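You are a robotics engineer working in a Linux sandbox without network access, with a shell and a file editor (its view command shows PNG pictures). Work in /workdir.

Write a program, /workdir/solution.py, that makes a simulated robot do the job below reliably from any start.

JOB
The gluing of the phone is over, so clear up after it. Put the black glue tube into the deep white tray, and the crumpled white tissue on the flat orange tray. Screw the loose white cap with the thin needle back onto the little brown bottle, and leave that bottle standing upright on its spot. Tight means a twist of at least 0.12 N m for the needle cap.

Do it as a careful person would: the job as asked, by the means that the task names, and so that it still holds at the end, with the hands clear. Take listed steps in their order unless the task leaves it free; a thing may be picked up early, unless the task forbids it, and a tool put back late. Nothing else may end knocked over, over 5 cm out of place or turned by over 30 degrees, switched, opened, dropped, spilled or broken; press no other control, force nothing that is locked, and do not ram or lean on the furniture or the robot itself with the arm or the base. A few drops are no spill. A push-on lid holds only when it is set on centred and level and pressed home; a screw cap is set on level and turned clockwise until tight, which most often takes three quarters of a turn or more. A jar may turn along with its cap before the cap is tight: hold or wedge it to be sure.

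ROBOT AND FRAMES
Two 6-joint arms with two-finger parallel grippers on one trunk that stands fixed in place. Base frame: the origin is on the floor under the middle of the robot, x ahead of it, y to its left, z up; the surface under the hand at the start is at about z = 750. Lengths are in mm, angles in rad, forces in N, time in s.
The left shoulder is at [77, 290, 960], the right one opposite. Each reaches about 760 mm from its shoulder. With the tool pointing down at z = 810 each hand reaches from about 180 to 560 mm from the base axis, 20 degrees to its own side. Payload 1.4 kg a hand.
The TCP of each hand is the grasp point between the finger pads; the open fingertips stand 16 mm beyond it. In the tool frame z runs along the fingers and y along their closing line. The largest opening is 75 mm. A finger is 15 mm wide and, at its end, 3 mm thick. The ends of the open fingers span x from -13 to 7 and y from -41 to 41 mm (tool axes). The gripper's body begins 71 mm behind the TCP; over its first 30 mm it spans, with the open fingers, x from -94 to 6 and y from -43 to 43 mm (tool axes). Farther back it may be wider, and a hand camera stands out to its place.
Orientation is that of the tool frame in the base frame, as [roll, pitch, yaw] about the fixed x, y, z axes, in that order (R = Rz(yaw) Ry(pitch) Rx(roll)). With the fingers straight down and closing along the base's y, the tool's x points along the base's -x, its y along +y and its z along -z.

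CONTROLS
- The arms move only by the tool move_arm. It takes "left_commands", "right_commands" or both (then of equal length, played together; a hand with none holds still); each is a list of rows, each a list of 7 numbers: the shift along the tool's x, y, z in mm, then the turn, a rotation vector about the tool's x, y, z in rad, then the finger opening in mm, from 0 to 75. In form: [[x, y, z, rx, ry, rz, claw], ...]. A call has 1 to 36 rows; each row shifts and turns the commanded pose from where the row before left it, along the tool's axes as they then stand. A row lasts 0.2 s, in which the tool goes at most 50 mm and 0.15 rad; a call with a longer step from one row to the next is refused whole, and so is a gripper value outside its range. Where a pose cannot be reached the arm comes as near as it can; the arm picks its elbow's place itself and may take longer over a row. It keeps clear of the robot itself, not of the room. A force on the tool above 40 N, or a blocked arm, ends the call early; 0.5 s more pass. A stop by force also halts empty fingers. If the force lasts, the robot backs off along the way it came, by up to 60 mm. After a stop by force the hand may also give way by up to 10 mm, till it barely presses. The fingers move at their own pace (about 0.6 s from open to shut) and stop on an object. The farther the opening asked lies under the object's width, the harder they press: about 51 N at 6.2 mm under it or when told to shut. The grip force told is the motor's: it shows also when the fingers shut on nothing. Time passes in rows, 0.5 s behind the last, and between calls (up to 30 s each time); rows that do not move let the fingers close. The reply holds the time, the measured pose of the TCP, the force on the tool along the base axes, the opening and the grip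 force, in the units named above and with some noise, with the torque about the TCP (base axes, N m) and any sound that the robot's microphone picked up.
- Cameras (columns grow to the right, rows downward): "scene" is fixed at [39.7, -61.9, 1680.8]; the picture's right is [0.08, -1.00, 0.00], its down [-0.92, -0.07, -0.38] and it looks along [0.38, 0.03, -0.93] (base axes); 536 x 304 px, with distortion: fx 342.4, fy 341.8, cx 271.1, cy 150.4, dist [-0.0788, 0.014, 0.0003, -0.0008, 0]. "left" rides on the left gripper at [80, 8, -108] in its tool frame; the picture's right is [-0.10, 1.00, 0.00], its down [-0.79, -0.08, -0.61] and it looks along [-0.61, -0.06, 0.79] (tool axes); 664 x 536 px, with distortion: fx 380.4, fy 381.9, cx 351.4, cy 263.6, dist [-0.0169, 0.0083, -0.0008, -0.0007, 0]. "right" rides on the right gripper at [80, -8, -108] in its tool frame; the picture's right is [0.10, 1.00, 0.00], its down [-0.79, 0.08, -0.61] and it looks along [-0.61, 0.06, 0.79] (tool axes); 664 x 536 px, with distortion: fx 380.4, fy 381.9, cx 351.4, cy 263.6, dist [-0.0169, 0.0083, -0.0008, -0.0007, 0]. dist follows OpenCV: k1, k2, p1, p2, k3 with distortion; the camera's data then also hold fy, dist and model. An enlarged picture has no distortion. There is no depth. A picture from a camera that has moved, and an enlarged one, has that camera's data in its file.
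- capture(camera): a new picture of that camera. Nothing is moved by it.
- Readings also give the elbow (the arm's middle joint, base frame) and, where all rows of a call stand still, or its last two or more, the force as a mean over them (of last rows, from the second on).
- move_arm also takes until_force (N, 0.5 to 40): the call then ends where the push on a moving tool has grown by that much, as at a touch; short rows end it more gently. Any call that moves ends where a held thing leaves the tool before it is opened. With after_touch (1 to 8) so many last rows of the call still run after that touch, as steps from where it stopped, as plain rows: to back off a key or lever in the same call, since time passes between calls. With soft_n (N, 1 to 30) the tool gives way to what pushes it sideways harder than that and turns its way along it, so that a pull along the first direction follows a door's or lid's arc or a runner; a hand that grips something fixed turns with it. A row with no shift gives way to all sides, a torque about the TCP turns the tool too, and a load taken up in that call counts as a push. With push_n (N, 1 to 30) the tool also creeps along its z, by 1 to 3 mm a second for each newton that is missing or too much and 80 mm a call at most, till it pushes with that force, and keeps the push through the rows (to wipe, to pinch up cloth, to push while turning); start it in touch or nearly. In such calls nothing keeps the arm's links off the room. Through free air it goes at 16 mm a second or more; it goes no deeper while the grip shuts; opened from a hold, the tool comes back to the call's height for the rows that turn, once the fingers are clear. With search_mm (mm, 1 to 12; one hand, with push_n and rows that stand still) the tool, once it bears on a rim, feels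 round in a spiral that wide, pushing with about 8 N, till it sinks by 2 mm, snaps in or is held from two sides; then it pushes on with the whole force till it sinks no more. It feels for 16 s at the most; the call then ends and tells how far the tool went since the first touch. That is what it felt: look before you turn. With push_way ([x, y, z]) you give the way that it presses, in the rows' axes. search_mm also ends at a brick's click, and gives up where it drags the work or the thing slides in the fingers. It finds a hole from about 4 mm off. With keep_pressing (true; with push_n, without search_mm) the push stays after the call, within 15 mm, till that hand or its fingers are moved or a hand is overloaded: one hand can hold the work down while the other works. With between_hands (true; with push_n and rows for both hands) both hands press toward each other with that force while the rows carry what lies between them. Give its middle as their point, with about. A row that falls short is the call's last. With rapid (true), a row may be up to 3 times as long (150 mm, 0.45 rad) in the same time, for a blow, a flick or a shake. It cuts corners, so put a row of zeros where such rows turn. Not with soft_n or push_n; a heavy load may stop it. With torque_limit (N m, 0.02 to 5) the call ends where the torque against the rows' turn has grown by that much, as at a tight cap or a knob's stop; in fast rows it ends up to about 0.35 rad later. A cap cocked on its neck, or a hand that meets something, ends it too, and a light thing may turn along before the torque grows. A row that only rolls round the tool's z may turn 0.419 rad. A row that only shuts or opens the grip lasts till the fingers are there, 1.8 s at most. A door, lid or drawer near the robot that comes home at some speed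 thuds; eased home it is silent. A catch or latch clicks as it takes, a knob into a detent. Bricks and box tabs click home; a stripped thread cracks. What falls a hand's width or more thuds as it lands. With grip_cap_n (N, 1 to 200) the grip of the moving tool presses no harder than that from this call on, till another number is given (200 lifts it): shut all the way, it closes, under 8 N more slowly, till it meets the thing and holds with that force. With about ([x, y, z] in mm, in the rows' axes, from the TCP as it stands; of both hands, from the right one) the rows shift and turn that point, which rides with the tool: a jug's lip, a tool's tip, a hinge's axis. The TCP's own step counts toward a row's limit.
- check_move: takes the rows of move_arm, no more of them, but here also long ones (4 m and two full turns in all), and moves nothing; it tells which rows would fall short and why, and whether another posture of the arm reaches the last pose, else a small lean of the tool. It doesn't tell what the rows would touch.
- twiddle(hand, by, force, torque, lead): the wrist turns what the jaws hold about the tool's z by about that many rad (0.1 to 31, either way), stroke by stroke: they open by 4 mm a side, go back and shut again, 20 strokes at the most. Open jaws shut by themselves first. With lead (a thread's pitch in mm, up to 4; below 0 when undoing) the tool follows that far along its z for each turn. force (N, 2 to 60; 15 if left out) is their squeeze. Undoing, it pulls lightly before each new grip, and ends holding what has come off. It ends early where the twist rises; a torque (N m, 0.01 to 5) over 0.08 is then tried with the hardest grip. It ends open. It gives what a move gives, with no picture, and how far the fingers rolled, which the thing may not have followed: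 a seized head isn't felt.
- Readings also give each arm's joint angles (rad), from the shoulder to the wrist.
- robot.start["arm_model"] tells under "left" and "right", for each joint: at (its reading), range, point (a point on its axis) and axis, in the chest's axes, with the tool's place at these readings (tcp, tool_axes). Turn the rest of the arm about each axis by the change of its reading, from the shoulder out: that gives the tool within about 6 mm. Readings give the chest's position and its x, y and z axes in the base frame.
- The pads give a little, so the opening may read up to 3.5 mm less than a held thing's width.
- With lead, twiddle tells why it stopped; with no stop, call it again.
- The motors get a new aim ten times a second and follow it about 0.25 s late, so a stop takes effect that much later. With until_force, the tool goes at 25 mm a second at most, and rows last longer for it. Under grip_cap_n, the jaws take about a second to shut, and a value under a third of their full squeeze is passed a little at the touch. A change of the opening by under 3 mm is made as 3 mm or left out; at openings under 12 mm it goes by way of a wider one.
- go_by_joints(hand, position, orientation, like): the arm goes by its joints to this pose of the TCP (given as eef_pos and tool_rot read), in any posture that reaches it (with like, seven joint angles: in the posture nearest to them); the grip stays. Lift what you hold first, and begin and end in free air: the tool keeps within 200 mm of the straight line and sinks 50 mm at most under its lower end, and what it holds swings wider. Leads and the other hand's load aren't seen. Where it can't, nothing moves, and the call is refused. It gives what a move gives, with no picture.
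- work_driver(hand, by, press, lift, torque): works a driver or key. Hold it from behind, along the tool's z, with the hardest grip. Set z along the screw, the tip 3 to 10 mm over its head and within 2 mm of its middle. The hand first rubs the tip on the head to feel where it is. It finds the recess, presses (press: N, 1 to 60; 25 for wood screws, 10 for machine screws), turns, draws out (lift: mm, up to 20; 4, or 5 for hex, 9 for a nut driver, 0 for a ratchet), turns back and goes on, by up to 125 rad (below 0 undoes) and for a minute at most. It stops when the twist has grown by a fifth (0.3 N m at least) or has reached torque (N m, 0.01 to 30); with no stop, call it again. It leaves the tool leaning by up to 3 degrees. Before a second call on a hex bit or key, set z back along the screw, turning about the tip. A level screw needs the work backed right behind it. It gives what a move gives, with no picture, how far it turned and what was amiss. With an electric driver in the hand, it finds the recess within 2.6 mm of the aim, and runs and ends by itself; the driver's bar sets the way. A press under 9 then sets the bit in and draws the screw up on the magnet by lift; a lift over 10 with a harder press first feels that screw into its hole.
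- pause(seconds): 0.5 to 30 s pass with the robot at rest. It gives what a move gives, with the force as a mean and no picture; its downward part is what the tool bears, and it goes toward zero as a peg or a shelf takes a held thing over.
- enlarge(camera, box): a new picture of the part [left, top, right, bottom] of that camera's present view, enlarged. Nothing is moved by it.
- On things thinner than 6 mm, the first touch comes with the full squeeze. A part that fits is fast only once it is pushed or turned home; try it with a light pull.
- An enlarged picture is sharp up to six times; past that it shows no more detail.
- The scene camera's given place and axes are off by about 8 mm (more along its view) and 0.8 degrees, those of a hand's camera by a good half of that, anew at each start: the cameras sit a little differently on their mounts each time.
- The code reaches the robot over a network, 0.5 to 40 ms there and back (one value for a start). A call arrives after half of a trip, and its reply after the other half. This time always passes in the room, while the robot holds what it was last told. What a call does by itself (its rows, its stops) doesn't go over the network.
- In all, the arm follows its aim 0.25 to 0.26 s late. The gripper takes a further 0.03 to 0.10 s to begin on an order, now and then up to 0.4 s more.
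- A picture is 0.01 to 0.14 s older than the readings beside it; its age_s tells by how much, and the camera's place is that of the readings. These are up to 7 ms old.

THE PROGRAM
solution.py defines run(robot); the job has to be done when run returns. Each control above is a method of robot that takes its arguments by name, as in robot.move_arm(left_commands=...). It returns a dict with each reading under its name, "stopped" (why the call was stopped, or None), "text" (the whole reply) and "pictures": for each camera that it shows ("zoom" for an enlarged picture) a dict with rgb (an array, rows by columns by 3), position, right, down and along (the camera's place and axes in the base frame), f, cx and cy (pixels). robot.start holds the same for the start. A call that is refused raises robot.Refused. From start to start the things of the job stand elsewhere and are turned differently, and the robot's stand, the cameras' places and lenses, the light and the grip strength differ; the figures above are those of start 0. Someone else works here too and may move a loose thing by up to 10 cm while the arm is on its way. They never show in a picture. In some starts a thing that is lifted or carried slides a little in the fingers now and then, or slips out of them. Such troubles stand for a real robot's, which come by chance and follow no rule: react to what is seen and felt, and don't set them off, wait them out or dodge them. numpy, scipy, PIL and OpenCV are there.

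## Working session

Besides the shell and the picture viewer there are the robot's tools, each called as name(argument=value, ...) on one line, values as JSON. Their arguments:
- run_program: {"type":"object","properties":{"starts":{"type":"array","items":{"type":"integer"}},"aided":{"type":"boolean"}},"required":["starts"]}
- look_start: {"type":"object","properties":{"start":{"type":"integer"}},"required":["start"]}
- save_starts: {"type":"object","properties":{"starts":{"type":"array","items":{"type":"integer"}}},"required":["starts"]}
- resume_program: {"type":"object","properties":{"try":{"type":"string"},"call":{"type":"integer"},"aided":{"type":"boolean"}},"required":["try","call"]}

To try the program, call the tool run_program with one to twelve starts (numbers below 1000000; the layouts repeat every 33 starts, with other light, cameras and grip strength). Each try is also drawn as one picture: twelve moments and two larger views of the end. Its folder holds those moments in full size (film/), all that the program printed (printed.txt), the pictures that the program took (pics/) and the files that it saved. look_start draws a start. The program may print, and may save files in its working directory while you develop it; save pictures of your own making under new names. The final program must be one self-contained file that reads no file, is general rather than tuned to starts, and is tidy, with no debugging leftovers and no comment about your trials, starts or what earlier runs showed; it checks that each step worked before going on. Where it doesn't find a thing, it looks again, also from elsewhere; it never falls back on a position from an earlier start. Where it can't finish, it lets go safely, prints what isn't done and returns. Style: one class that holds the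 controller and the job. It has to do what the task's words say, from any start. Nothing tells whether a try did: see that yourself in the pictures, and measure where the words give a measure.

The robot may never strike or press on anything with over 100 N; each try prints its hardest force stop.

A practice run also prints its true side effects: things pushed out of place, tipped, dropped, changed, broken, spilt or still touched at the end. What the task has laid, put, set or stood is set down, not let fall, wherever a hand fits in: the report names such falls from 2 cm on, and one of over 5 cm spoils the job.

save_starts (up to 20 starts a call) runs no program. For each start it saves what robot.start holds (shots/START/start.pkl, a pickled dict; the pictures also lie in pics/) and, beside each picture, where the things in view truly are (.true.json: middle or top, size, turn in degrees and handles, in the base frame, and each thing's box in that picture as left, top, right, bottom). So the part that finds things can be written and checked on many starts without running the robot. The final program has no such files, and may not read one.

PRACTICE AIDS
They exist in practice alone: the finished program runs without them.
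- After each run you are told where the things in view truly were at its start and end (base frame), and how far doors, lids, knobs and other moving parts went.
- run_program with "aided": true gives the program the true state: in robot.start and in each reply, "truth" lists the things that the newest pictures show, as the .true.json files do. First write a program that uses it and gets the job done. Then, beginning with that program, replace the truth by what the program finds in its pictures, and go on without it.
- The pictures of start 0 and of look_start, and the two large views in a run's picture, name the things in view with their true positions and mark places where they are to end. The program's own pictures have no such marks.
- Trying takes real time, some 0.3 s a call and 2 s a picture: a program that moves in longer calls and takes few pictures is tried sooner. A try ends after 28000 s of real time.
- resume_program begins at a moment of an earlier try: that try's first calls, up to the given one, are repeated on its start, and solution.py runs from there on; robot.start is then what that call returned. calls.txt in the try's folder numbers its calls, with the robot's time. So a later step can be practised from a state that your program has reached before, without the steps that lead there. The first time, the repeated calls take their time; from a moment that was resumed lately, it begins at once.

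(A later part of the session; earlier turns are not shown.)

View /workdir/runs/061_start227/film.png

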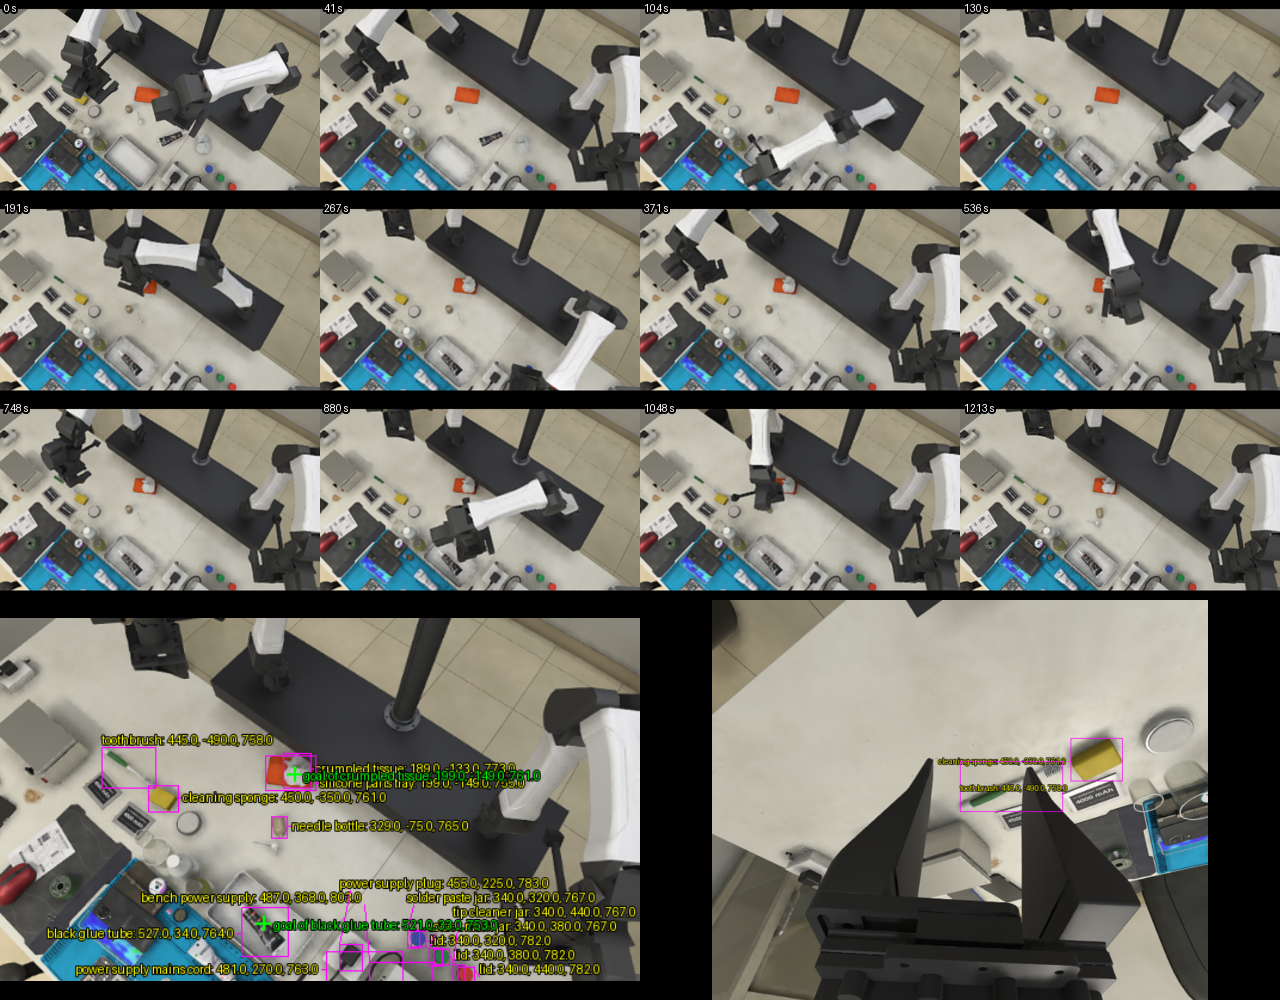

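```bash
cd /workdir && sed -n 1,620p solution.py
```

```text
"""Clears the bench after the gluing: tube into the white tray, tissue onto the orange tray, needle cap onto its bottle.

Poses are 4x4 matrices in the base frame, lengths in mm. The arms' readings are off by constant joint offsets and the
hand cameras sit off their given places, so both are first worked out from the pictures of a survey of the bench.
"""
from collections import Counter
from itertools import product
from types import SimpleNamespace as Bag

import cv2
import numpy as np
from scipy import ndimage
from scipy.spatial.transform import Rotation

HANDS = ("left", "right")
JOINTS = [0, 1, 3, 4, 5, 6]             # the readings that belong to real joints
FRICTION = np.array([4.5, 8.5, 6.5, 4, 4.5, 4.5]) * 1e-3    # how far each joint trails its command, in rad
GIVE = 1 / np.array([80, 80, 80, 10, 10, 10])               # how far each yields to a load, in rad / N m
FLEX = np.array([0.9, 0.9, 0.9, 8, 8, 8]) * 1e-3            # how far each gives unread under a load, in rad / N m
FINE = [1, 3, 4]                        # the joints that make the last small moves
STRAIGHT = 0.55                         # with the elbow bent less than this, in rad, the hand is not where it is read
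WRIST = [-44, 0, -240]                  # the wrist in the tool's frame
SPAN = 555                              # the wrist surely never gets farther than this from the shoulder
BACKLASH = 0.0022                       # half the free play of a joint, in rad
MASSES = np.array([1.47, 0.98, 0.47, 0.40, 0.72])           # of the links from the upper arm to the gripper, in kg
BENCH = 750.0
FAINT = 0.008                           # the change of tone a millimetre at which an edge counts by half
UP = np.array([0.0, 0.0, 1.0])
# A finger from its tip to its root, as (z, x of its back, thickness) in the tool's frame.
FINGER = ((16, -4, 3), (5, -11, 6), (-5, -18, 10), (-15, -27, 13), (-25, -37, 17),
          (-40, -56, 22), (-48, -76, 25), (-52, -95, 28))
TIPS = [0, 0, 14]                       # between the fingertips, in the tool's frame

# Things that are round about their z: convex parts from the foot up, as ((radius, height), ...) and visible creases.
CAP = ((((9.2, 0.0), (9.2, 9.5), (7.6, 10.9)), ((1, False),)),
       (((4.95, 10.9), (4.4, 14.9), (1.85, 17.0)), ((1, False),)),
       (((0.44, 17.0), (0.44, 28.8)), ()))
BOTTLE = ((((14.0, 0.0), (15.6, 1.4), (15.6, 32.8), (14.1, 37.2), (9.8, 41.1), (6.0, 43.0)), ()),
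          (((6.0, 43.0), (6.0, 49.0), (5.0, 49.0)), ((1, False), (2, True))))
TETHER = np.array([[-10, -2.4, 1.3], [-17, -2.9, -0.7], [-24, -2.6, -3.7], [-31, -1.8, -7.4], [-38, -1.0, -11.3],
                   [-45, -0.4, -15.0], [-51, 0.0, -18.0]])      # the stiff strap that leaves the cap toward its -x
CAP_LEAN = np.radians(18)               # the strap props the loose cap up so that it leans toward its +x
CAP_RISE = 9.2 * np.sin(CAP_LEAN)       # which lifts the middle of its foot by this much


def loop(length, width, count, square=0.0):
    """Points round an ellipse, or round a rectangle when square is near 1."""
    turns = (np.arange(count) + 0.5) * 2 * np.pi / count
    points = np.c_[np.cos(turns), np.sin(turns)]
    return points / (square * np.abs(points).max(1, keepdims=True) + 1 - square) * [length / 2, width / 2]


def rim(length, width, radius, step):
    """Evenly spaced points round a rectangle with rounded corners."""
    turns = np.linspace(0, 2 * np.pi, 41) + 0.01
    ways = np.c_[np.cos(turns), np.sin(turns)]
    points = np.sign(ways) * [length / 2 - radius, width / 2 - radius] + radius * ways
    along = np.r_[0, np.linalg.norm(np.diff(points, axis=0), axis=1).cumsum()]
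    return np.stack([np.interp(np.arange(0, along[-1], step), along, values) for values in points.T], 1)


def sides(start, end, count):
    """Points on a line and on its mirror image."""
    line = np.linspace(start, end, count)
    return np.r_[line, line * [1, -1]]


TUBE, TISSUE, WHITE_TRAY, ORANGE_TRAY, BROWN_BOTTLE, NEEDLE_CAP = NAMES = (
    "glue tube", "tissue", "white tray", "orange tray", "bottle", "needle cap")
# The things from above: their size, the turn after which they look the same, the least score of a sighting, and
# marks as (feature, height above the bench, weight, points).
KINDS = {
    TUBE: Bag(size=(142, 39, 28), symmetry=2 * np.pi, least=0.5, marks=(
        ("inked", 12, 0.12, np.r_[sides((-35, 10), (24, 8), 7), sides((-35, 3), (24, 3), 4)]),
        ("dark", 12, 0.13, sides((-30, 12), (28, 10), 9)), ("inked", 12, -0.13, sides((-30, 23), (38, 21), 9)),
        ("inked", 3, 0.08, np.r_[sides((-60, 14), (-42, 12), 3), sides((-60, 5), (-50, 5), 2)]),
        ("dark", 3, 0.07, sides((-61, 16), (-38, 14), 4)),
        ("inked", 3, -0.14, np.r_[sides((-66, 26), (-38, 24), 4), sides((-70, 3), (-70, 16), 4)]),
        ("inked", 24, 0.06, sides((24, 3), (32, 3), 3)), ("inked", 24, -0.09, sides((42, 3), (47, 5), 3)),
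        ("bare", 12, -0.09, sides((46, 3), (68, 3), 5)), ("bare", 3, 0.09, sides((-84, 2), (-96, 8), 5)))),
    TISSUE: Bag(size=(80, 64, 22), symmetry=np.pi, least=0.4, marks=(
        ("white", 12, 0.4, np.r_[loop(62, 50, 24), loop(40, 30, 12), loop(16, 12, 4)]),
        ("white", 12, -0.35, loop(92, 76, 28)),
        ("rough", 12, 0.1, np.r_[loop(30, 24, 10), loop(12, 12, 4)]), ("bare", 12, 0.15, loop(116, 100, 24)))),
    WHITE_TRAY: Bag(size=(215, 125, 32), symmetry=np.pi, least=0.45, marks=(
        ("across", 28, -0.42, sides((-95, 61.5), (95, 61.5), 25)),
        ("across", 28, 0.28, sides((50, 106.5), (-50, 106.5), 14)[:, ::-1]),
        ("ridge", 28, 0.1, rim(211, 121, 11, 8)), ("ridge", 28, -0.08, rim(196, 106, 5, 12)),
        ("plain", 28, 0.12, rim(196, 106, 5, 16)))),
    ORANGE_TRAY: Bag(size=(118, 76, 11), symmetry=np.pi, least=0.35, marks=(
        ("orange", 9, 0.5, loop(112, 70, 40, 0.9)), ("orange", 9, -0.5, loop(125, 83, 40, 0.9)))),
    BROWN_BOTTLE: Bag(size=(32, 32, 72), symmetry=0.1, least=0.4, marks=(
        ("brown", 20, 0.55, np.r_[loop(22, 22, 12), loop(8, 8, 4)]), ("brown", 20, -0.2, loop(56, 56, 16)),
        ("bare", 20, 0.25, loop(84, 84, 20)))),
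    NEEDLE_CAP: Bag(size=(20, 20, 31), symmetry=0.1, least=1.4, marks=(
        ("rough", 8, 0.4, np.r_[loop(14, 14, 10), loop(5, 5, 4)]), ("plain", 8, 0.15, loop(12, 12, 8)),
        ("bare", 8, 0.45, np.r_[loop(46, 46, 16), loop(66, 66, 16)])))}
PITCHES = np.radians([0, 10, -10, 20, 30, 38])
# How the things that go into the trays are held: the opening before, in and after the grip, the hardest squeeze, how
# far the hand eases up after the touch, and the holds to choose from as (pitch of the fingers, mm short of the middle).
GRIPS = {TUBE: Bag(wide=62, shut=0, loose=48, squeeze=28, above=0,
                   holds=[*product(PITCHES, [0]), (np.radians(34), 25)]),
         TISSUE: Bag(wide=75, shut=24, loose=68, squeeze=28, above=10, holds=[*product(PITCHES, [-3])])}
ASLANT = 0.42                           # a cap that leans more than this in the fingers, in rad, is poorly seen
SEATED = 43.0                           # the height of the cap's foot when it is screwed down
PRESS = 12                              # in N, what keeps the standing bottle from turning along with its cap
TWIST = 0.25                            # in N m, twice what the cap needs
WRING = 1.05                            # how far one hand turns the cap, in rad, before the other grips the bottle anew
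CAP_WIDE = 44                           # the opening with which the fingers go round the loose cap
MARGIN = 8                              # kept from everything that stands on the bench
CLUTTER = 90                            # the height taken for things that are not known
TALLEST = 125                           # the height at which they are passed over
PLATE = Bag(front=166, low=788, high=858)   # the slab that the arms stand on, which overhangs the bench
AREA = np.array([[440, 0], [300, 380]])     # the middle and half the size of the part of the bench in reach
SENSELESS = (ValueError, IndexError, cv2.error)     # what is raised by a picture that makes no sense


class Setback(Exception):
    """A step did not work out."""


class Lost(Setback):
    """Things are not as they were seen, so that a new survey is due."""


class BadHold(Setback):
    """What a hand holds has to be laid down and taken anew."""


class ClearUp:
    def __init__(self, robot):
        self.robot = robot
        self.state = dict(robot.start)
        self.bench = BENCH
        self.things = {}
        self.clutter = None
        self.lost = False               # whether a new survey is due
        self.fallen = set()             # what has slipped out and not been set down since
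        self.tried = Counter()          # how often each way of taking a thing has been tried
        self.strap = 0.0                # the way that the strap points once the cap is on
        self.stand = None               # where the bottle stood before it was capped
        self.twist = 0.0                # the most that the cap has been turned with, in N m
        self.arms = {hand: self.read_arm(hand) for hand in HANDS}

    # ---------------------------------------------------------------- poses and kinematics

    @staticmethod
    def frame(position=(0, 0, 0), turn=(0, 0, 0)):
        """A pose from a position and a rotation vector or matrix."""
        pose = np.eye(4)
        turn = np.array(turn, float)
        pose[:3, :3] = turn if turn.ndim == 2 else cv2.Rodrigues(turn)[0]
        pose[:3, 3] = position
        return pose

    @staticmethod
    def turn_of(pose):
        return Rotation.from_matrix(pose[:3, :3]).as_rotvec()

    @staticmethod
    def carry(pose, points):
        return np.asarray(points, float) @ pose[:3, :3].T + pose[:3, 3]

    @staticmethod
    def bearing(way):
        return np.arctan2(way[1], way[0])

    @staticmethod
    def wrap(angle, period=2 * np.pi):
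        return (angle + period / 2) % period - period / 2

    def heading(self, pose):
        """The way that the camera of a tool at this pose faces."""
        return self.bearing(pose[:3, 1]) - np.pi / 2

    def tool(self, position, heading=0.0, pitch=0.0, roll=0.0):
        """A tool pose: the camera faces along the heading, and pitch swings the fingers from down to ahead."""
        return self.frame(position, Rotation.from_euler("ZYX", [heading, -pitch, roll]).as_matrix() * [-1, 1, -1])

    def shifted(self, pose, shift):
        return self.frame(shift) @ pose

    def reading(self, hand):
        turn = Rotation.from_euler("xyz", self.state[hand + "_tool_rot"]).as_matrix()
        return self.frame(self.state[hand + "_eef_pos"], turn)

    def joints(self, hand):
        """The joint readings, made finer by the tool's pose. The first joint bears no weight and lags by its play."""
        arm = self.arms[hand]
        angles = self.invert(hand, self.reading(hand), np.array(self.state[hand + "_joint angles"])[JOINTS])[0]
        angles[0] = arm.swivel = np.clip(arm.swivel, angles[0] - BACKLASH, angles[0] + BACKLASH)
        return angles

    def camera_reading(self, picture):
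        axes = np.array([picture["right"], picture["down"], picture["along"]]).T
        return self.frame(picture["position"], Rotation.from_matrix(axes).as_matrix())

    def read_arm(self, hand):
        model = self.state["arm_model"][hand]
        chest = self.frame(self.state["chest position"], np.array(self.state["chest axes"]).T)
        axes = np.array(model["axis"])[JOINTS] @ chest[:3, :3].T
        home = chest @ self.frame(model["tcp"], Rotation.from_matrix(np.array(model["tool_axes"]).T).as_matrix())
        mount = np.linalg.inv(self.reading(hand)) @ self.camera_reading(self.state["pictures"][hand])
        return Bag(at=np.array(model["at"])[JOINTS], limits=np.array(model["range"])[JOINTS], home=home,
                   axes=axes / np.linalg.norm(axes, axis=1, keepdims=True),
                   points=self.carry(chest, np.array(model["point"])[JOINTS]), given_mount=mount, mount=mount,
                   offsets=np.zeros(6), lead=np.zeros(6), press=0.0, swivel=model["at"][0], opening=75.0,
                   load=None, parked=False, side=1 if hand == "left" else -1)

    def chain(self, hand, angles):
        """The tool's pose at these joint angles, and a point on each joint's axis with that axis."""
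        arm, pose, points, axes = self.arms[hand], np.eye(4), [], []
        for point, axis, change in zip(arm.points, arm.axes, angles - arm.at):
            points.append(self.carry(pose, point))
            axes.append(pose[:3, :3] @ axis)
            turn = cv2.Rodrigues(axis * change)[0]
            pose = pose @ self.frame(point - turn @ point, turn)
        return pose @ arm.home, np.array(points), np.array(axes)

    def sag(self, hand, angles):
        """How far the arm's own weight turns each joint beyond its reading."""
        pose, points, axes = self.chain(hand, angles)
        middles = np.array([points[1:3].mean(0), points[2:4].mean(0), *points[4:], self.carry(pose, [-44, 0, -95])])
        levers = np.cross(axes[:, None], middles - points[:, None])[..., 2]
        loads = -9.81e-3 * np.triu(levers, -1) @ MASSES
        return FLEX * loads + BACKLASH * np.tanh(loads / 0.1)

    def invert(self, hand, pose, angles):
        for _ in range(20):
            now, points, axes = self.chain(hand, angles)
            miss = np.r_[pose[:3, 3] - now[:3, 3], 200 * cv2.Rodrigues(pose[:3, :3] @ now[:3, :3].T)[0].ravel()]
            if np.linalg.norm(miss) < 0.02:
                return angles, True
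            slope = np.r_[np.cross(axes, now[:3, 3] - points).T, 200 * axes.T]
            step = np.linalg.solve(slope.T @ slope + 20 * np.eye(6), slope.T @ miss)
            angles = angles + step * min(1.0, 0.5 / np.abs(step).max())
        return angles, False

    def solve(self, hand, pose):
        """The joint readings that truly put the tool at this pose, and their room to the limits (below 0: none)."""
        arm = self.arms[hand]
        if np.linalg.norm(self.carry(pose, WRIST) - arm.points[0] - 40 * UP) > SPAN:
            return arm.at, -1.0
        outward, heading = self.bearing(pose[:3, 3] - arm.points[0]), self.heading(pose)
        first = np.array([-outward * arm.side, 0.6, 1.7, 0.9, np.pi / 2, self.wrap(heading - outward) * arm.side])
        angles, solved = self.invert(hand, pose, first)
        angles = angles - arm.offsets - self.sag(hand, angles - arm.offsets)
        angles -= 2 * np.pi * np.round((angles - arm.limits.mean(1)) / (2 * np.pi))
        room = min((angles - arm.limits[:, 0]).min(), (arm.limits[:, 1] - angles).min(), (angles[2] - STRAIGHT) / 2)
        return angles, room if solved else -1.0

    def solve_or_fail(self, hand, pose):
        angles, room = self.solve(hand, pose)
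        if room < 0:
            raise Setback(f"the {hand} arm does not reach {pose[:3, 3].round()}")
        return angles

    def reaches(self, hand, *poses):
        return all(self.solve(hand, pose)[1] > 0.05 for pose in poses)
< truncated lines 260-361 >
... opening
        self.play(hand, [], rest=2, **options)

    def relax(self, hand):
        """Sets the command to where the arm is, so that it does not spring when it lets go."""
        try:
            self.call("go_by_joints", hand=hand, position=self.state[hand + "_eef_pos"],
                      orientation=self.state[hand + "_tool_rot"], like=self.state[hand + "_joint angles"])
        except self.robot.Refused:
            self.play(hand, [self.joints(hand)])
        self.arms[hand].lead, self.arms[hand].press = np.zeros(6), 0.0

    def touch(self, hand, force=3, rows=7):
        """Creeps straight down until the hand, or what it holds, rests on something."""
        self.follow(hand, [], rest=rows, push_n=force, push_way=(-self.true_tool(hand)[2, :3]).tolist())
        self.relax(hand)

    # ---------------------------------------------------------------- pictures

    def view_of(self, hand, picture):
        """A picture without distortion, with the joint readings of its moment."""
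        rgb = np.ascontiguousarray(picture["rgb"], np.uint8)
        fx, fy = picture["f"], picture.get("fy", picture["f"])
        lens = np.array([[fx, 0, picture["cx"]], [0, fy, picture["cy"]], [0, 0, 1]])
        if "dist" in picture:
            size = rgb.shape[1::-1]
            maps = cv2.initUndistortRectifyMap(lens, np.array(picture["dist"]), None, lens, size, cv2.CV_32FC1)
            rgb = cv2.remap(rgb, *maps, cv2.INTER_CUBIC, borderMode=cv2.BORDER_REPLICATE)
        view = Bag(hand=hand, rgb=rgb, lens=lens, angles=self.joints(hand), opening=self.state[hand + "_opening"],
                   load=self.arms[hand].load)
        view.tool = self.true_tool(hand, view.angles)
        view.pose = view.tool @ self.arms[hand].mount
        return view

    def enlarged(self, view, middle, half):
        """An enlarged picture of a part of this whole one, which reaches at least so many pixels from its middle."""
        size = np.array(view.rgb.shape[1::-1])
        half = size * np.clip((half / size).max(), 1 / 12, 1 / 2)
        middle = np.clip(middle, half, size - half)
        box = np.r_[middle - half, middle + half].round().astype(int).tolist()
        return self.view_of(view.hand, self.robot.enlarge(camera=view.hand, box=box)["pictures"]["zoom"])

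    def zoom(self, hand, point, span):
        """An enlarged picture, some span mm high, round this point."""
        whole = self.view_of(hand, self.robot.start["pictures"][hand])
        half = span / 2 * whole.lens[0, 0] / np.linalg.norm(point - whole.pose[:3, 3])
        return self.enlarged(whole, self.project(whole, point), half)

    def look(self, hand):
        """A whole picture. Its burnt-out parts are filled in from enlarged pictures, which are exposed for them."""
        def burnt_out(rgb):
            return ndimage.uniform_filter(1.0 * ((rgb.max(2) > 249) & (rgb.min(2) > 140)), 5) > 0.1

        view = self.view_of(hand, self.robot.capture(camera=hand)["pictures"][hand])
        rgb, burnt = view.rgb.astype(np.float32), burnt_out(view.rgb)
        for share in (4, 10, 20):
            labels = ndimage.label(burnt)[0]
            patch = np.argwhere(labels == np.bincount(labels[burnt], minlength=2)[1:].argmax() + 1)[:, ::-1]
            if len(patch) < 2500:
                break
            low, high = np.percentile(patch, [share, 100 - share], axis=0)
            part = self.enlarged(view, (low + high) / 2, (high - low) / 2 + 12)
            part = self.shrunk(part, view.lens[0, 0] / part.lens[0, 0])
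            onto = view.lens @ np.linalg.inv(part.lens)
            fill = cv2.warpPerspective(part.rgb, onto, burnt.shape[::-1], borderValue=(255,) * 3)
            sound = ndimage.binary_erosion(~burnt_out(fill), iterations=2)
            both = sound & ~burnt & (fill.min(2) > 110)
            if both.any():
                rgb[burnt & sound] = fill[burnt & sound] * np.median(rgb[both] / fill[both])
                burnt &= ~sound
        view.rgb = (rgb * 255 / max(rgb.max(), 255)).round().astype(np.uint8)
        return view

    @staticmethod
    def project(view, points):
        local = (np.asarray(points, float) - view.pose[:3, 3]) @ view.pose[:3, :3] @ view.lens.T
        return local[..., :2] / np.maximum(local[..., 2:], 1e-3)

    @staticmethod
    def rays(view, pixels):
        pixels = np.asarray(pixels, float)
        pixels = np.concatenate([pixels, np.ones_like(pixels[..., :1])], -1)
        return pixels @ np.linalg.inv(view.lens).T @ view.pose[:3, :3].T

    def on_level(self, view, pixels, height):
        """Where the rays through these pixels meet a level plane."""
        rays, eye = self.rays(view, pixels), view.pose[:3, 3]
        return eye + rays * (height - eye[2]) / np.minimum(rays[..., 2:], -1e-3)

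    # ---------------------------------------------------------------- calibration

    def find_gripper(self, hand, views):
        """Marks the open gripper, which is dark in all of these pictures, and finds its two fingertips."""
        arm = self.arms[hand]
        greys = np.array([cv2.cvtColor(view.rgb, cv2.COLOR_RGB2GRAY) for view in views], np.float32)
        greys /= np.percentile(greys[:, :260], 70, axis=(1, 2), keepdims=True)
        grey = np.sort(greys, axis=0)[-2]
        labels = ndimage.label(grey < 0.62)[0]
        body = labels == np.bincount(labels[-100:][labels[-100:] > 0]).argmax()
        arm.free = cv2.dilate(ndimage.binary_fill_holes(body).astype(np.uint8), np.ones((9, 9))) == 0
        arm.tips = []
        for side in (-1, 1):
            point = np.array([7.0, side * (views[0].opening / 2 + 1.7), 16.0])
            corner = self.project(views[0], self.carry(views[0].tool, point)).astype(int) - 55
            patch = np.s_[corner[1]:corner[1] + 110, corner[0]:corner[0] + 110]
            fine = cv2.resize(grey[patch], None, fx=4, fy=4, interpolation=cv2.INTER_CUBIC)
            near = cv2.resize(cv2.dilate(body[patch].astype(np.uint8), np.ones((3, 3))), None, fx=4, fy=4) > 0
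            rows, columns = np.nonzero(near & (fine < (np.median(fine[~near]) + np.median(fine[near])) / 2))
            tip = np.array([columns[rows < rows.min() + 14].mean() + 0.5, rows.min()]) / 4 - 0.5 + corner
            arm.tips.append((point, (np.linalg.inv(views[0].lens) @ [*tip, 1])[:2]))

    def match(self, views):
        """Spots seen in three or more pictures, as rows of (picture, spot, x / z, y / z in the camera)."""
        sift, matcher, spots, root = cv2.SIFT_create(900, contrastThreshold=0.02), cv2.BFMatcher(), [], {}
        for view in views:
            grey = cv2.cvtColor(view.rgb, cv2.COLOR_RGB2GRAY)
            keys, marks = sift.detectAndCompute(grey, self.arms[view.hand].free.astype(np.uint8))
            pixels = np.array([key.pt for key in keys]).reshape(-1, 2) - 0.25
            slopes = (pixels - view.lens[:2, 2]) / np.diag(view.lens)[:2]
            spots.append((slopes, marks, self.on_level(view, pixels, BENCH + 20)))

        def find(spot):
            while root.setdefault(spot, spot) != spot:
                spot = root[spot]
            return spot

        for i, (here, marks, places) in enumerate(spots):
            for j, (there, others, other_places) in enumerate(spots[:i]):
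                if min(len(here), len(there)) < 12:
                    continue
                matches = matcher.knnMatch(marks, others, k=2)
                pairs = np.array([(best.queryIdx, best.trainIdx) for best, second in matches
                                  if best.distance < 0.75 * second.distance], int).reshape(-1, 2)
                pairs = pairs[np.linalg.norm(places[pairs[:, 0]] - other_places[pairs[:, 1]], axis=1) < 150]
                if len(pairs) < 12:
                    continue
                ends = here[pairs[:, 0]], there[pairs[:, 1]]
                agree = cv2.findEssentialMat(*ends, np.eye(3), cv2.RANSAC, 0.999, 0.003)[1]
                if agree is not None and agree.sum() >= 10:
                    for a, b in pairs[agree.ravel() > 0].tolist():
                        root[find((i, a))] = find((j, b))
        tracks = {}
        for spot in list(root):
            tracks.setdefault(find(spot), []).append(spot)
        tracks = [track for track in tracks.values() if 3 <= len(track) == len({i for i, _ in track})]
        return np.array([(i, n, *spots[i][0][k]) for n, track in enumerate(tracks) for i, k in track]).reshape(-1, 4)

    def calibrate(self, views):
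        """Bundle adjustment for each arm's joint offsets and camera mount, with a little play in every picture."""
        for hand in HANDS:
            self.find_gripper(hand, [view for view in views if view.hand == hand])
        seen = self.match(views)
        if len(seen) < 100:
            raise Setback("the pictures share too little to calibrate the arms")
        which, spot, where = seen[:, 0].astype(int), seen[:, 1].astype(int), seen[:, 2:]
        focal, count = views[0].lens[0, 0], spot.max() + 1
        of_arm = [0.02, 0.005, 0.005, 0.03, 0.03, 0.04] + [4, 4, 7] + [0.005] * 3
        spread = np.array(of_arm * 2 + [0.0013] * 6 * len(views))
        sagged = [view.angles + self.sag(view.hand, view.angles) for view in views]
        columns = np.array([np.r_[12 * HANDS.index(view.hand) + np.arange(12), 24 + 6 * i + np.arange(6)]
                            for i, view in enumerate(views)])

        def mount(hand, own):
            return self.arms[hand].given_mount @ self.frame(own[6:9], own[9:12])

        def cameras(values):
            return np.array([self.chain(view.hand, angles + own[:6] + own[12:])[0] @ mount(view.hand, own)
                             for view, angles, own in zip(views, sagged, values)])

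        def errors(poses, points):
            local = np.einsum("nij,ni->nj", poses[which, :3, :3], points[spot] - poses[which, :3, 3])
            return (local[:, :2] / np.maximum(local[:, 2:], 20) - where) * focal / 0.5

        def tip_errors(values):
            found = []
            for k, hand in enumerate(HANDS):
                for point, ray in self.arms[hand].tips:
                    local = self.carry(np.linalg.inv(mount(hand, values[12 * k:])), point)
                    found += list((local[:2] / local[2] - ray) * focal / 0.3)
            return np.array(found)

        def per_spot(values):
            total = np.zeros((count, *values.shape[1:]))
            np.add.at(total, spot, values)
            return total

        values = np.zeros(len(spread))
        poses = cameras(values[columns])
        rays = np.einsum("nij,nj->ni", poses[which, :3, :3], np.c_[where, np.ones(len(where))])
        depths = (BENCH + 20 - poses[which, 2, 3:]) / np.minimum(rays[:, 2:], -0.1)
        points = per_spot(poses[which, :3, 3] + rays * depths) / np.bincount(spot)[:, None]
        for step in range(18):
            poses = cameras(values[columns])
            error = errors(poses, points)
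            weight = 1 / np.sqrt(1 + (error ** 2).sum(1, keepdims=True) / max(1.5, 60 * 0.7 ** step) ** 2)
            by_camera = np.zeros((len(seen), 2, len(values)))
            for k, nudge in enumerate(np.eye(18) * 1e-3):
                moved = errors(cameras(values[columns] + nudge * spread[columns]), points)
                by_camera[np.arange(len(seen)), :, columns[which, k]] = (moved - error) / 1e-3 * weight
            by_point = np.stack([(errors(poses, points + nudge) - error) / 0.01 * weight
                                 for nudge in np.eye(3) * 0.01], -1)
            error, tips = error * weight, tip_errors(values)
            by_tip = np.stack([(tip_errors(values + nudge) - tips) / 1e-3 for nudge in np.diag(spread) * 1e-3], -1)
            inverse = np.linalg.inv(per_spot(by_point.transpose(0, 2, 1) @ by_point) + 1e-4 * np.eye(3))
            link = per_spot(by_camera.transpose(0, 2, 1) @ by_point)
            pull = per_spot(np.einsum("nai,na->ni", by_point, error))
            flat = by_camera.reshape(-1, len(values))
            normal = flat.T @ flat + by_tip.T @ by_tip + np.eye(len(values))
            normal -= np.tensordot(link @ inverse, link, ([0, 2], [0, 2]))
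            slope = flat.T @ error.ravel() + by_tip.T @ tips + values / spread
            slope -= np.einsum("pik,pk->i", link @ inverse, pull)
            change = -np.linalg.solve(normal, slope)
            values += change * spread
            points -= np.einsum("pij,pj->pi", inverse, pull + change @ link)
        for k, hand in enumerate(HANDS):
            self.arms[hand].offsets, self.arms[hand].mount = values[12 * k:12 * k + 6], mount(hand, values[12 * k:])
        for view, pose in zip(views, cameras(values[columns])):
            view.pose, view.tool = pose, pose @ np.linalg.inv(self.arms[view.hand].mount)
        heights = points[np.linalg.norm(points[:, :2] - AREA[0], axis=1) < 500, 2]
        lowest = np.percentile([BENCH, *heights[np.abs(heights - BENCH) < 22]], 17)
        self.bench = float(np.clip(lowest, BENCH - 12, BENCH + 4))

    def park(self, hand):
        arm = self.arms[hand]
        if not arm.parked:
            self.travel(hand, self.tool([220, 410 * arm.side, 985], 0.6 * arm.side, 0.15))
            arm.parked = True

    def make_way(self, hand):
        self.park(HANDS[hand == "left"])

    def survey(self):
        """Pictures of the whole bench from both hands, in postures that differ in every joint."""
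        stations = ((230, 250, 970, 15, 3, 0), (400, 310, 970, -5, 25, 12), (400, 330, 940, -65, 12, -8),
                    (440, 150, 980, -25, 32, -10), (390, 90, 940, 50, 18, 10), (400, -20, 950, -5, 12, -10),
                    (270, 0, 960, -35, 0, 8), (300, 120, 930, -95, 22, 0), (350, 170, 980, 5, 42, 0))
        views = []
        for hand in HANDS:
            self.make_way(hand)
            side = self.arms[hand].side
            for x, y, z, *angles in stations:
                pose = self.tool([x, y * side, z], *np.radians(angles) * [side, 1, side])
                if self.solve(hand, pose)[1] > 0:
                    self.swing(hand, pose)
                    views.append(self.look(hand))
        return views

    # ---------------------------------------------------------------- fitting round things to a picture

    def outline(self, view, shape, pose, step=4.0):
        """Points (in its frame) on the visible edges of a round thing, and the edges' normals in the picture."""
        angles = np.arange(48) * np.pi / 24
        circle = np.c_[np.cos(angles), np.sin(angles)]
        eye = self.carry(np.linalg.inv(pose), view.pose[:3, 3])
        facing = circle @ eye[:2] > 0.35 * np.linalg.norm(eye[:2])
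        points, normals, nearer = [], [], []
        for profile, creases in shape[::-1]:
            rings = np.concatenate([np.c_[radius * circle, np.full(48, height)] for radius, height in profile])
            pixels = self.project(view, self.carry(pose, rings)).astype(np.float32)
            hull = cv2.convexHull(pixels, returnPoints=False)[:, 0]
```

```bash
cd /workdir && sed -n 258,365p solution.py
```

```text
    def reaches(self, hand, *poses):
        return all(self.solve(hand, pose)[1] > 0.05 for pose in poses)

    def levers(self, hand, angles):
        """How the fingertips move with each joint, in mm / rad."""
        pose, points, axes = self.chain(hand, angles)
        return np.cross(axes, self.carry(pose, TIPS) - points)

    def true_tool(self, hand, angles=None):
        angles = self.joints(hand) if angles is None else angles
        return self.chain(hand, angles + self.arms[hand].offsets + self.sag(hand, angles))[0]

    # ---------------------------------------------------------------- moving

    def call(self, control, **arguments):
        reply = getattr(self.robot, control)(**arguments)
        self.state.update(reply)
        return reply

    def play(self, hand, postures, pace=1.0, rest=0, press=0.0, **options):
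        """Takes the arm through these joint postures, from where it is. Tells why it was stopped, if it was.

        Friction keeps each joint behind its command, so the command leads it in the way that it is to go. It also
        leads the soft joints by what makes the fingertips press straight down with this force.
        """
        def pressing(angles, force):
            return -1e-3 * force * GIVE * self.levers(hand, angles)[:, 2]

        arm, angles = self.arms[hand], self.joints(hand)
        arm.parked = False
        lead, aims = arm.lead, [angles + arm.lead + pressing(angles, arm.press)]
        for before, after in zip([angles, *postures], postures):
            way = np.sign(after - before) * (np.abs(after - before) > 0.001)
            lead = np.where(way * lead < 0.6 * FRICTION * way ** 2, way * FRICTION, lead)
            aims.append(after + lead + pressing(after, press))
        poses, rows = [self.chain(hand, aim)[0] for aim in aims], []
        for before, after in zip(poses, poses[1:]):
            step = np.linalg.inv(before) @ after
            turn = self.turn_of(step)
            count = int(max(np.linalg.norm(step[:3, 3]) / 45, np.linalg.norm(turn) / 0.14) / pace) + 1
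            for k in range(count):
                shift = cv2.Rodrigues(-turn * k / count)[0] @ step[:3, 3] / count
                rows.append([*shift.tolist(), *(turn / count).tolist(), float(arm.opening)])
        rows += [[0.0] * 6 + [float(arm.opening)]] * rest
        stopped = None
        while rows and not stopped:
            stopped = self.call("move_arm", **{hand + "_commands": rows[:36]}, **options)["stopped"]
            rows = rows[36:]
        arm.press = (press if postures else arm.press) * (not stopped)
        lag = aims[-1] - self.joints(hand) - pressing(aims[-1], arm.press)
        arm.lead = np.clip(lag, -2 * FRICTION, 2 * FRICTION) * (not stopped)
        return stopped

    def follow(self, hand, postures, **options):
        """Plays the postures to their end. A soft load that only sags is told as lost, so that stop is checked."""
        stopped = self.play(hand, postures, **options)
        for _ in range(3):
            if postures and stopped and "left the tool" in stopped and self.holds(hand):
                postures = postures[np.abs(postures - self.joints(hand)).max(1).argmin():]
                stopped = self.play(hand, postures, **options)
        if stopped:
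            raise Setback(f"the {hand} arm was stopped: {stopped}")
        if postures and np.linalg.norm(self.offset(hand, self.true_tool(hand, postures[-1]))) > 18:
            raise Setback(f"the {hand} arm fell short")

    def postures(self, hand, poses):
        return [self.solve_or_fail(hand, pose) for pose in poses]

    def line(self, hand, pose, **options):
        """A straight move of the tool."""
        self.follow(hand, self.postures(hand, [pose]), **options)

    def between(self, hand, start, end):
        """Postures that lead evenly from one to another."""
        goal, here = self.chain(hand, end)[0], self.chain(hand, start)[0]
        span = max(np.linalg.norm(goal[:3, 3] - here[:3, 3]) / 34, np.abs(end - start).max() / 0.11,
                   np.linalg.norm(self.turn_of(np.linalg.inv(here) @ goal)) / 0.11)
        return list(np.linspace(start, end, int(span) + 2)[1:])

    def swing(self, hand, pose):
        """A move through free air."""
        self.follow(hand, self.between(hand, self.joints(hand), self.solve_or_fail(hand, pose)), rest=1)

    def offset(self, hand, pose):
        """The way from the fingertips to where this pose has them."""
        return self.carry(pose, TIPS) - self.carry(self.true_tool(hand), TIPS)

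    def inch(self, hand, pose, **options):
        """A small move of the fingertips to a pose. Joints stick and slip, so as few as will do take part."""
        angles = self.joints(hand)
        angles[FINE] += np.linalg.solve(self.levers(hand, angles)[FINE].T, self.offset(hand, pose))
        self.follow(hand, [angles], pace=0.15, rest=1, **options)

    def settle(self, hand, pose, within=0.8):
        """Corrects for friction and sag until the downward fingers are at the pose, or in the end near it."""
        for count in range(10):
            miss = np.linalg.norm(self.offset(hand, pose) * [1, 1, 0.6])
            if miss > 5 or np.linalg.norm(self.turn_of(np.linalg.inv(pose) @ self.true_tool(hand))) > 0.025:
                self.line(hand, pose, pace=0.3, rest=1)
            elif miss > max(within, 0.4 * (count - 2)):
                self.inch(hand, pose)

    def grip(self, hand, opening, **options):
        self.arms[hand].opening = opening
        self.play(hand, [], rest=2, **options)

    def relax(self, hand):
        """Sets the command to where the arm is, so that it does not spring when it lets go."""
```

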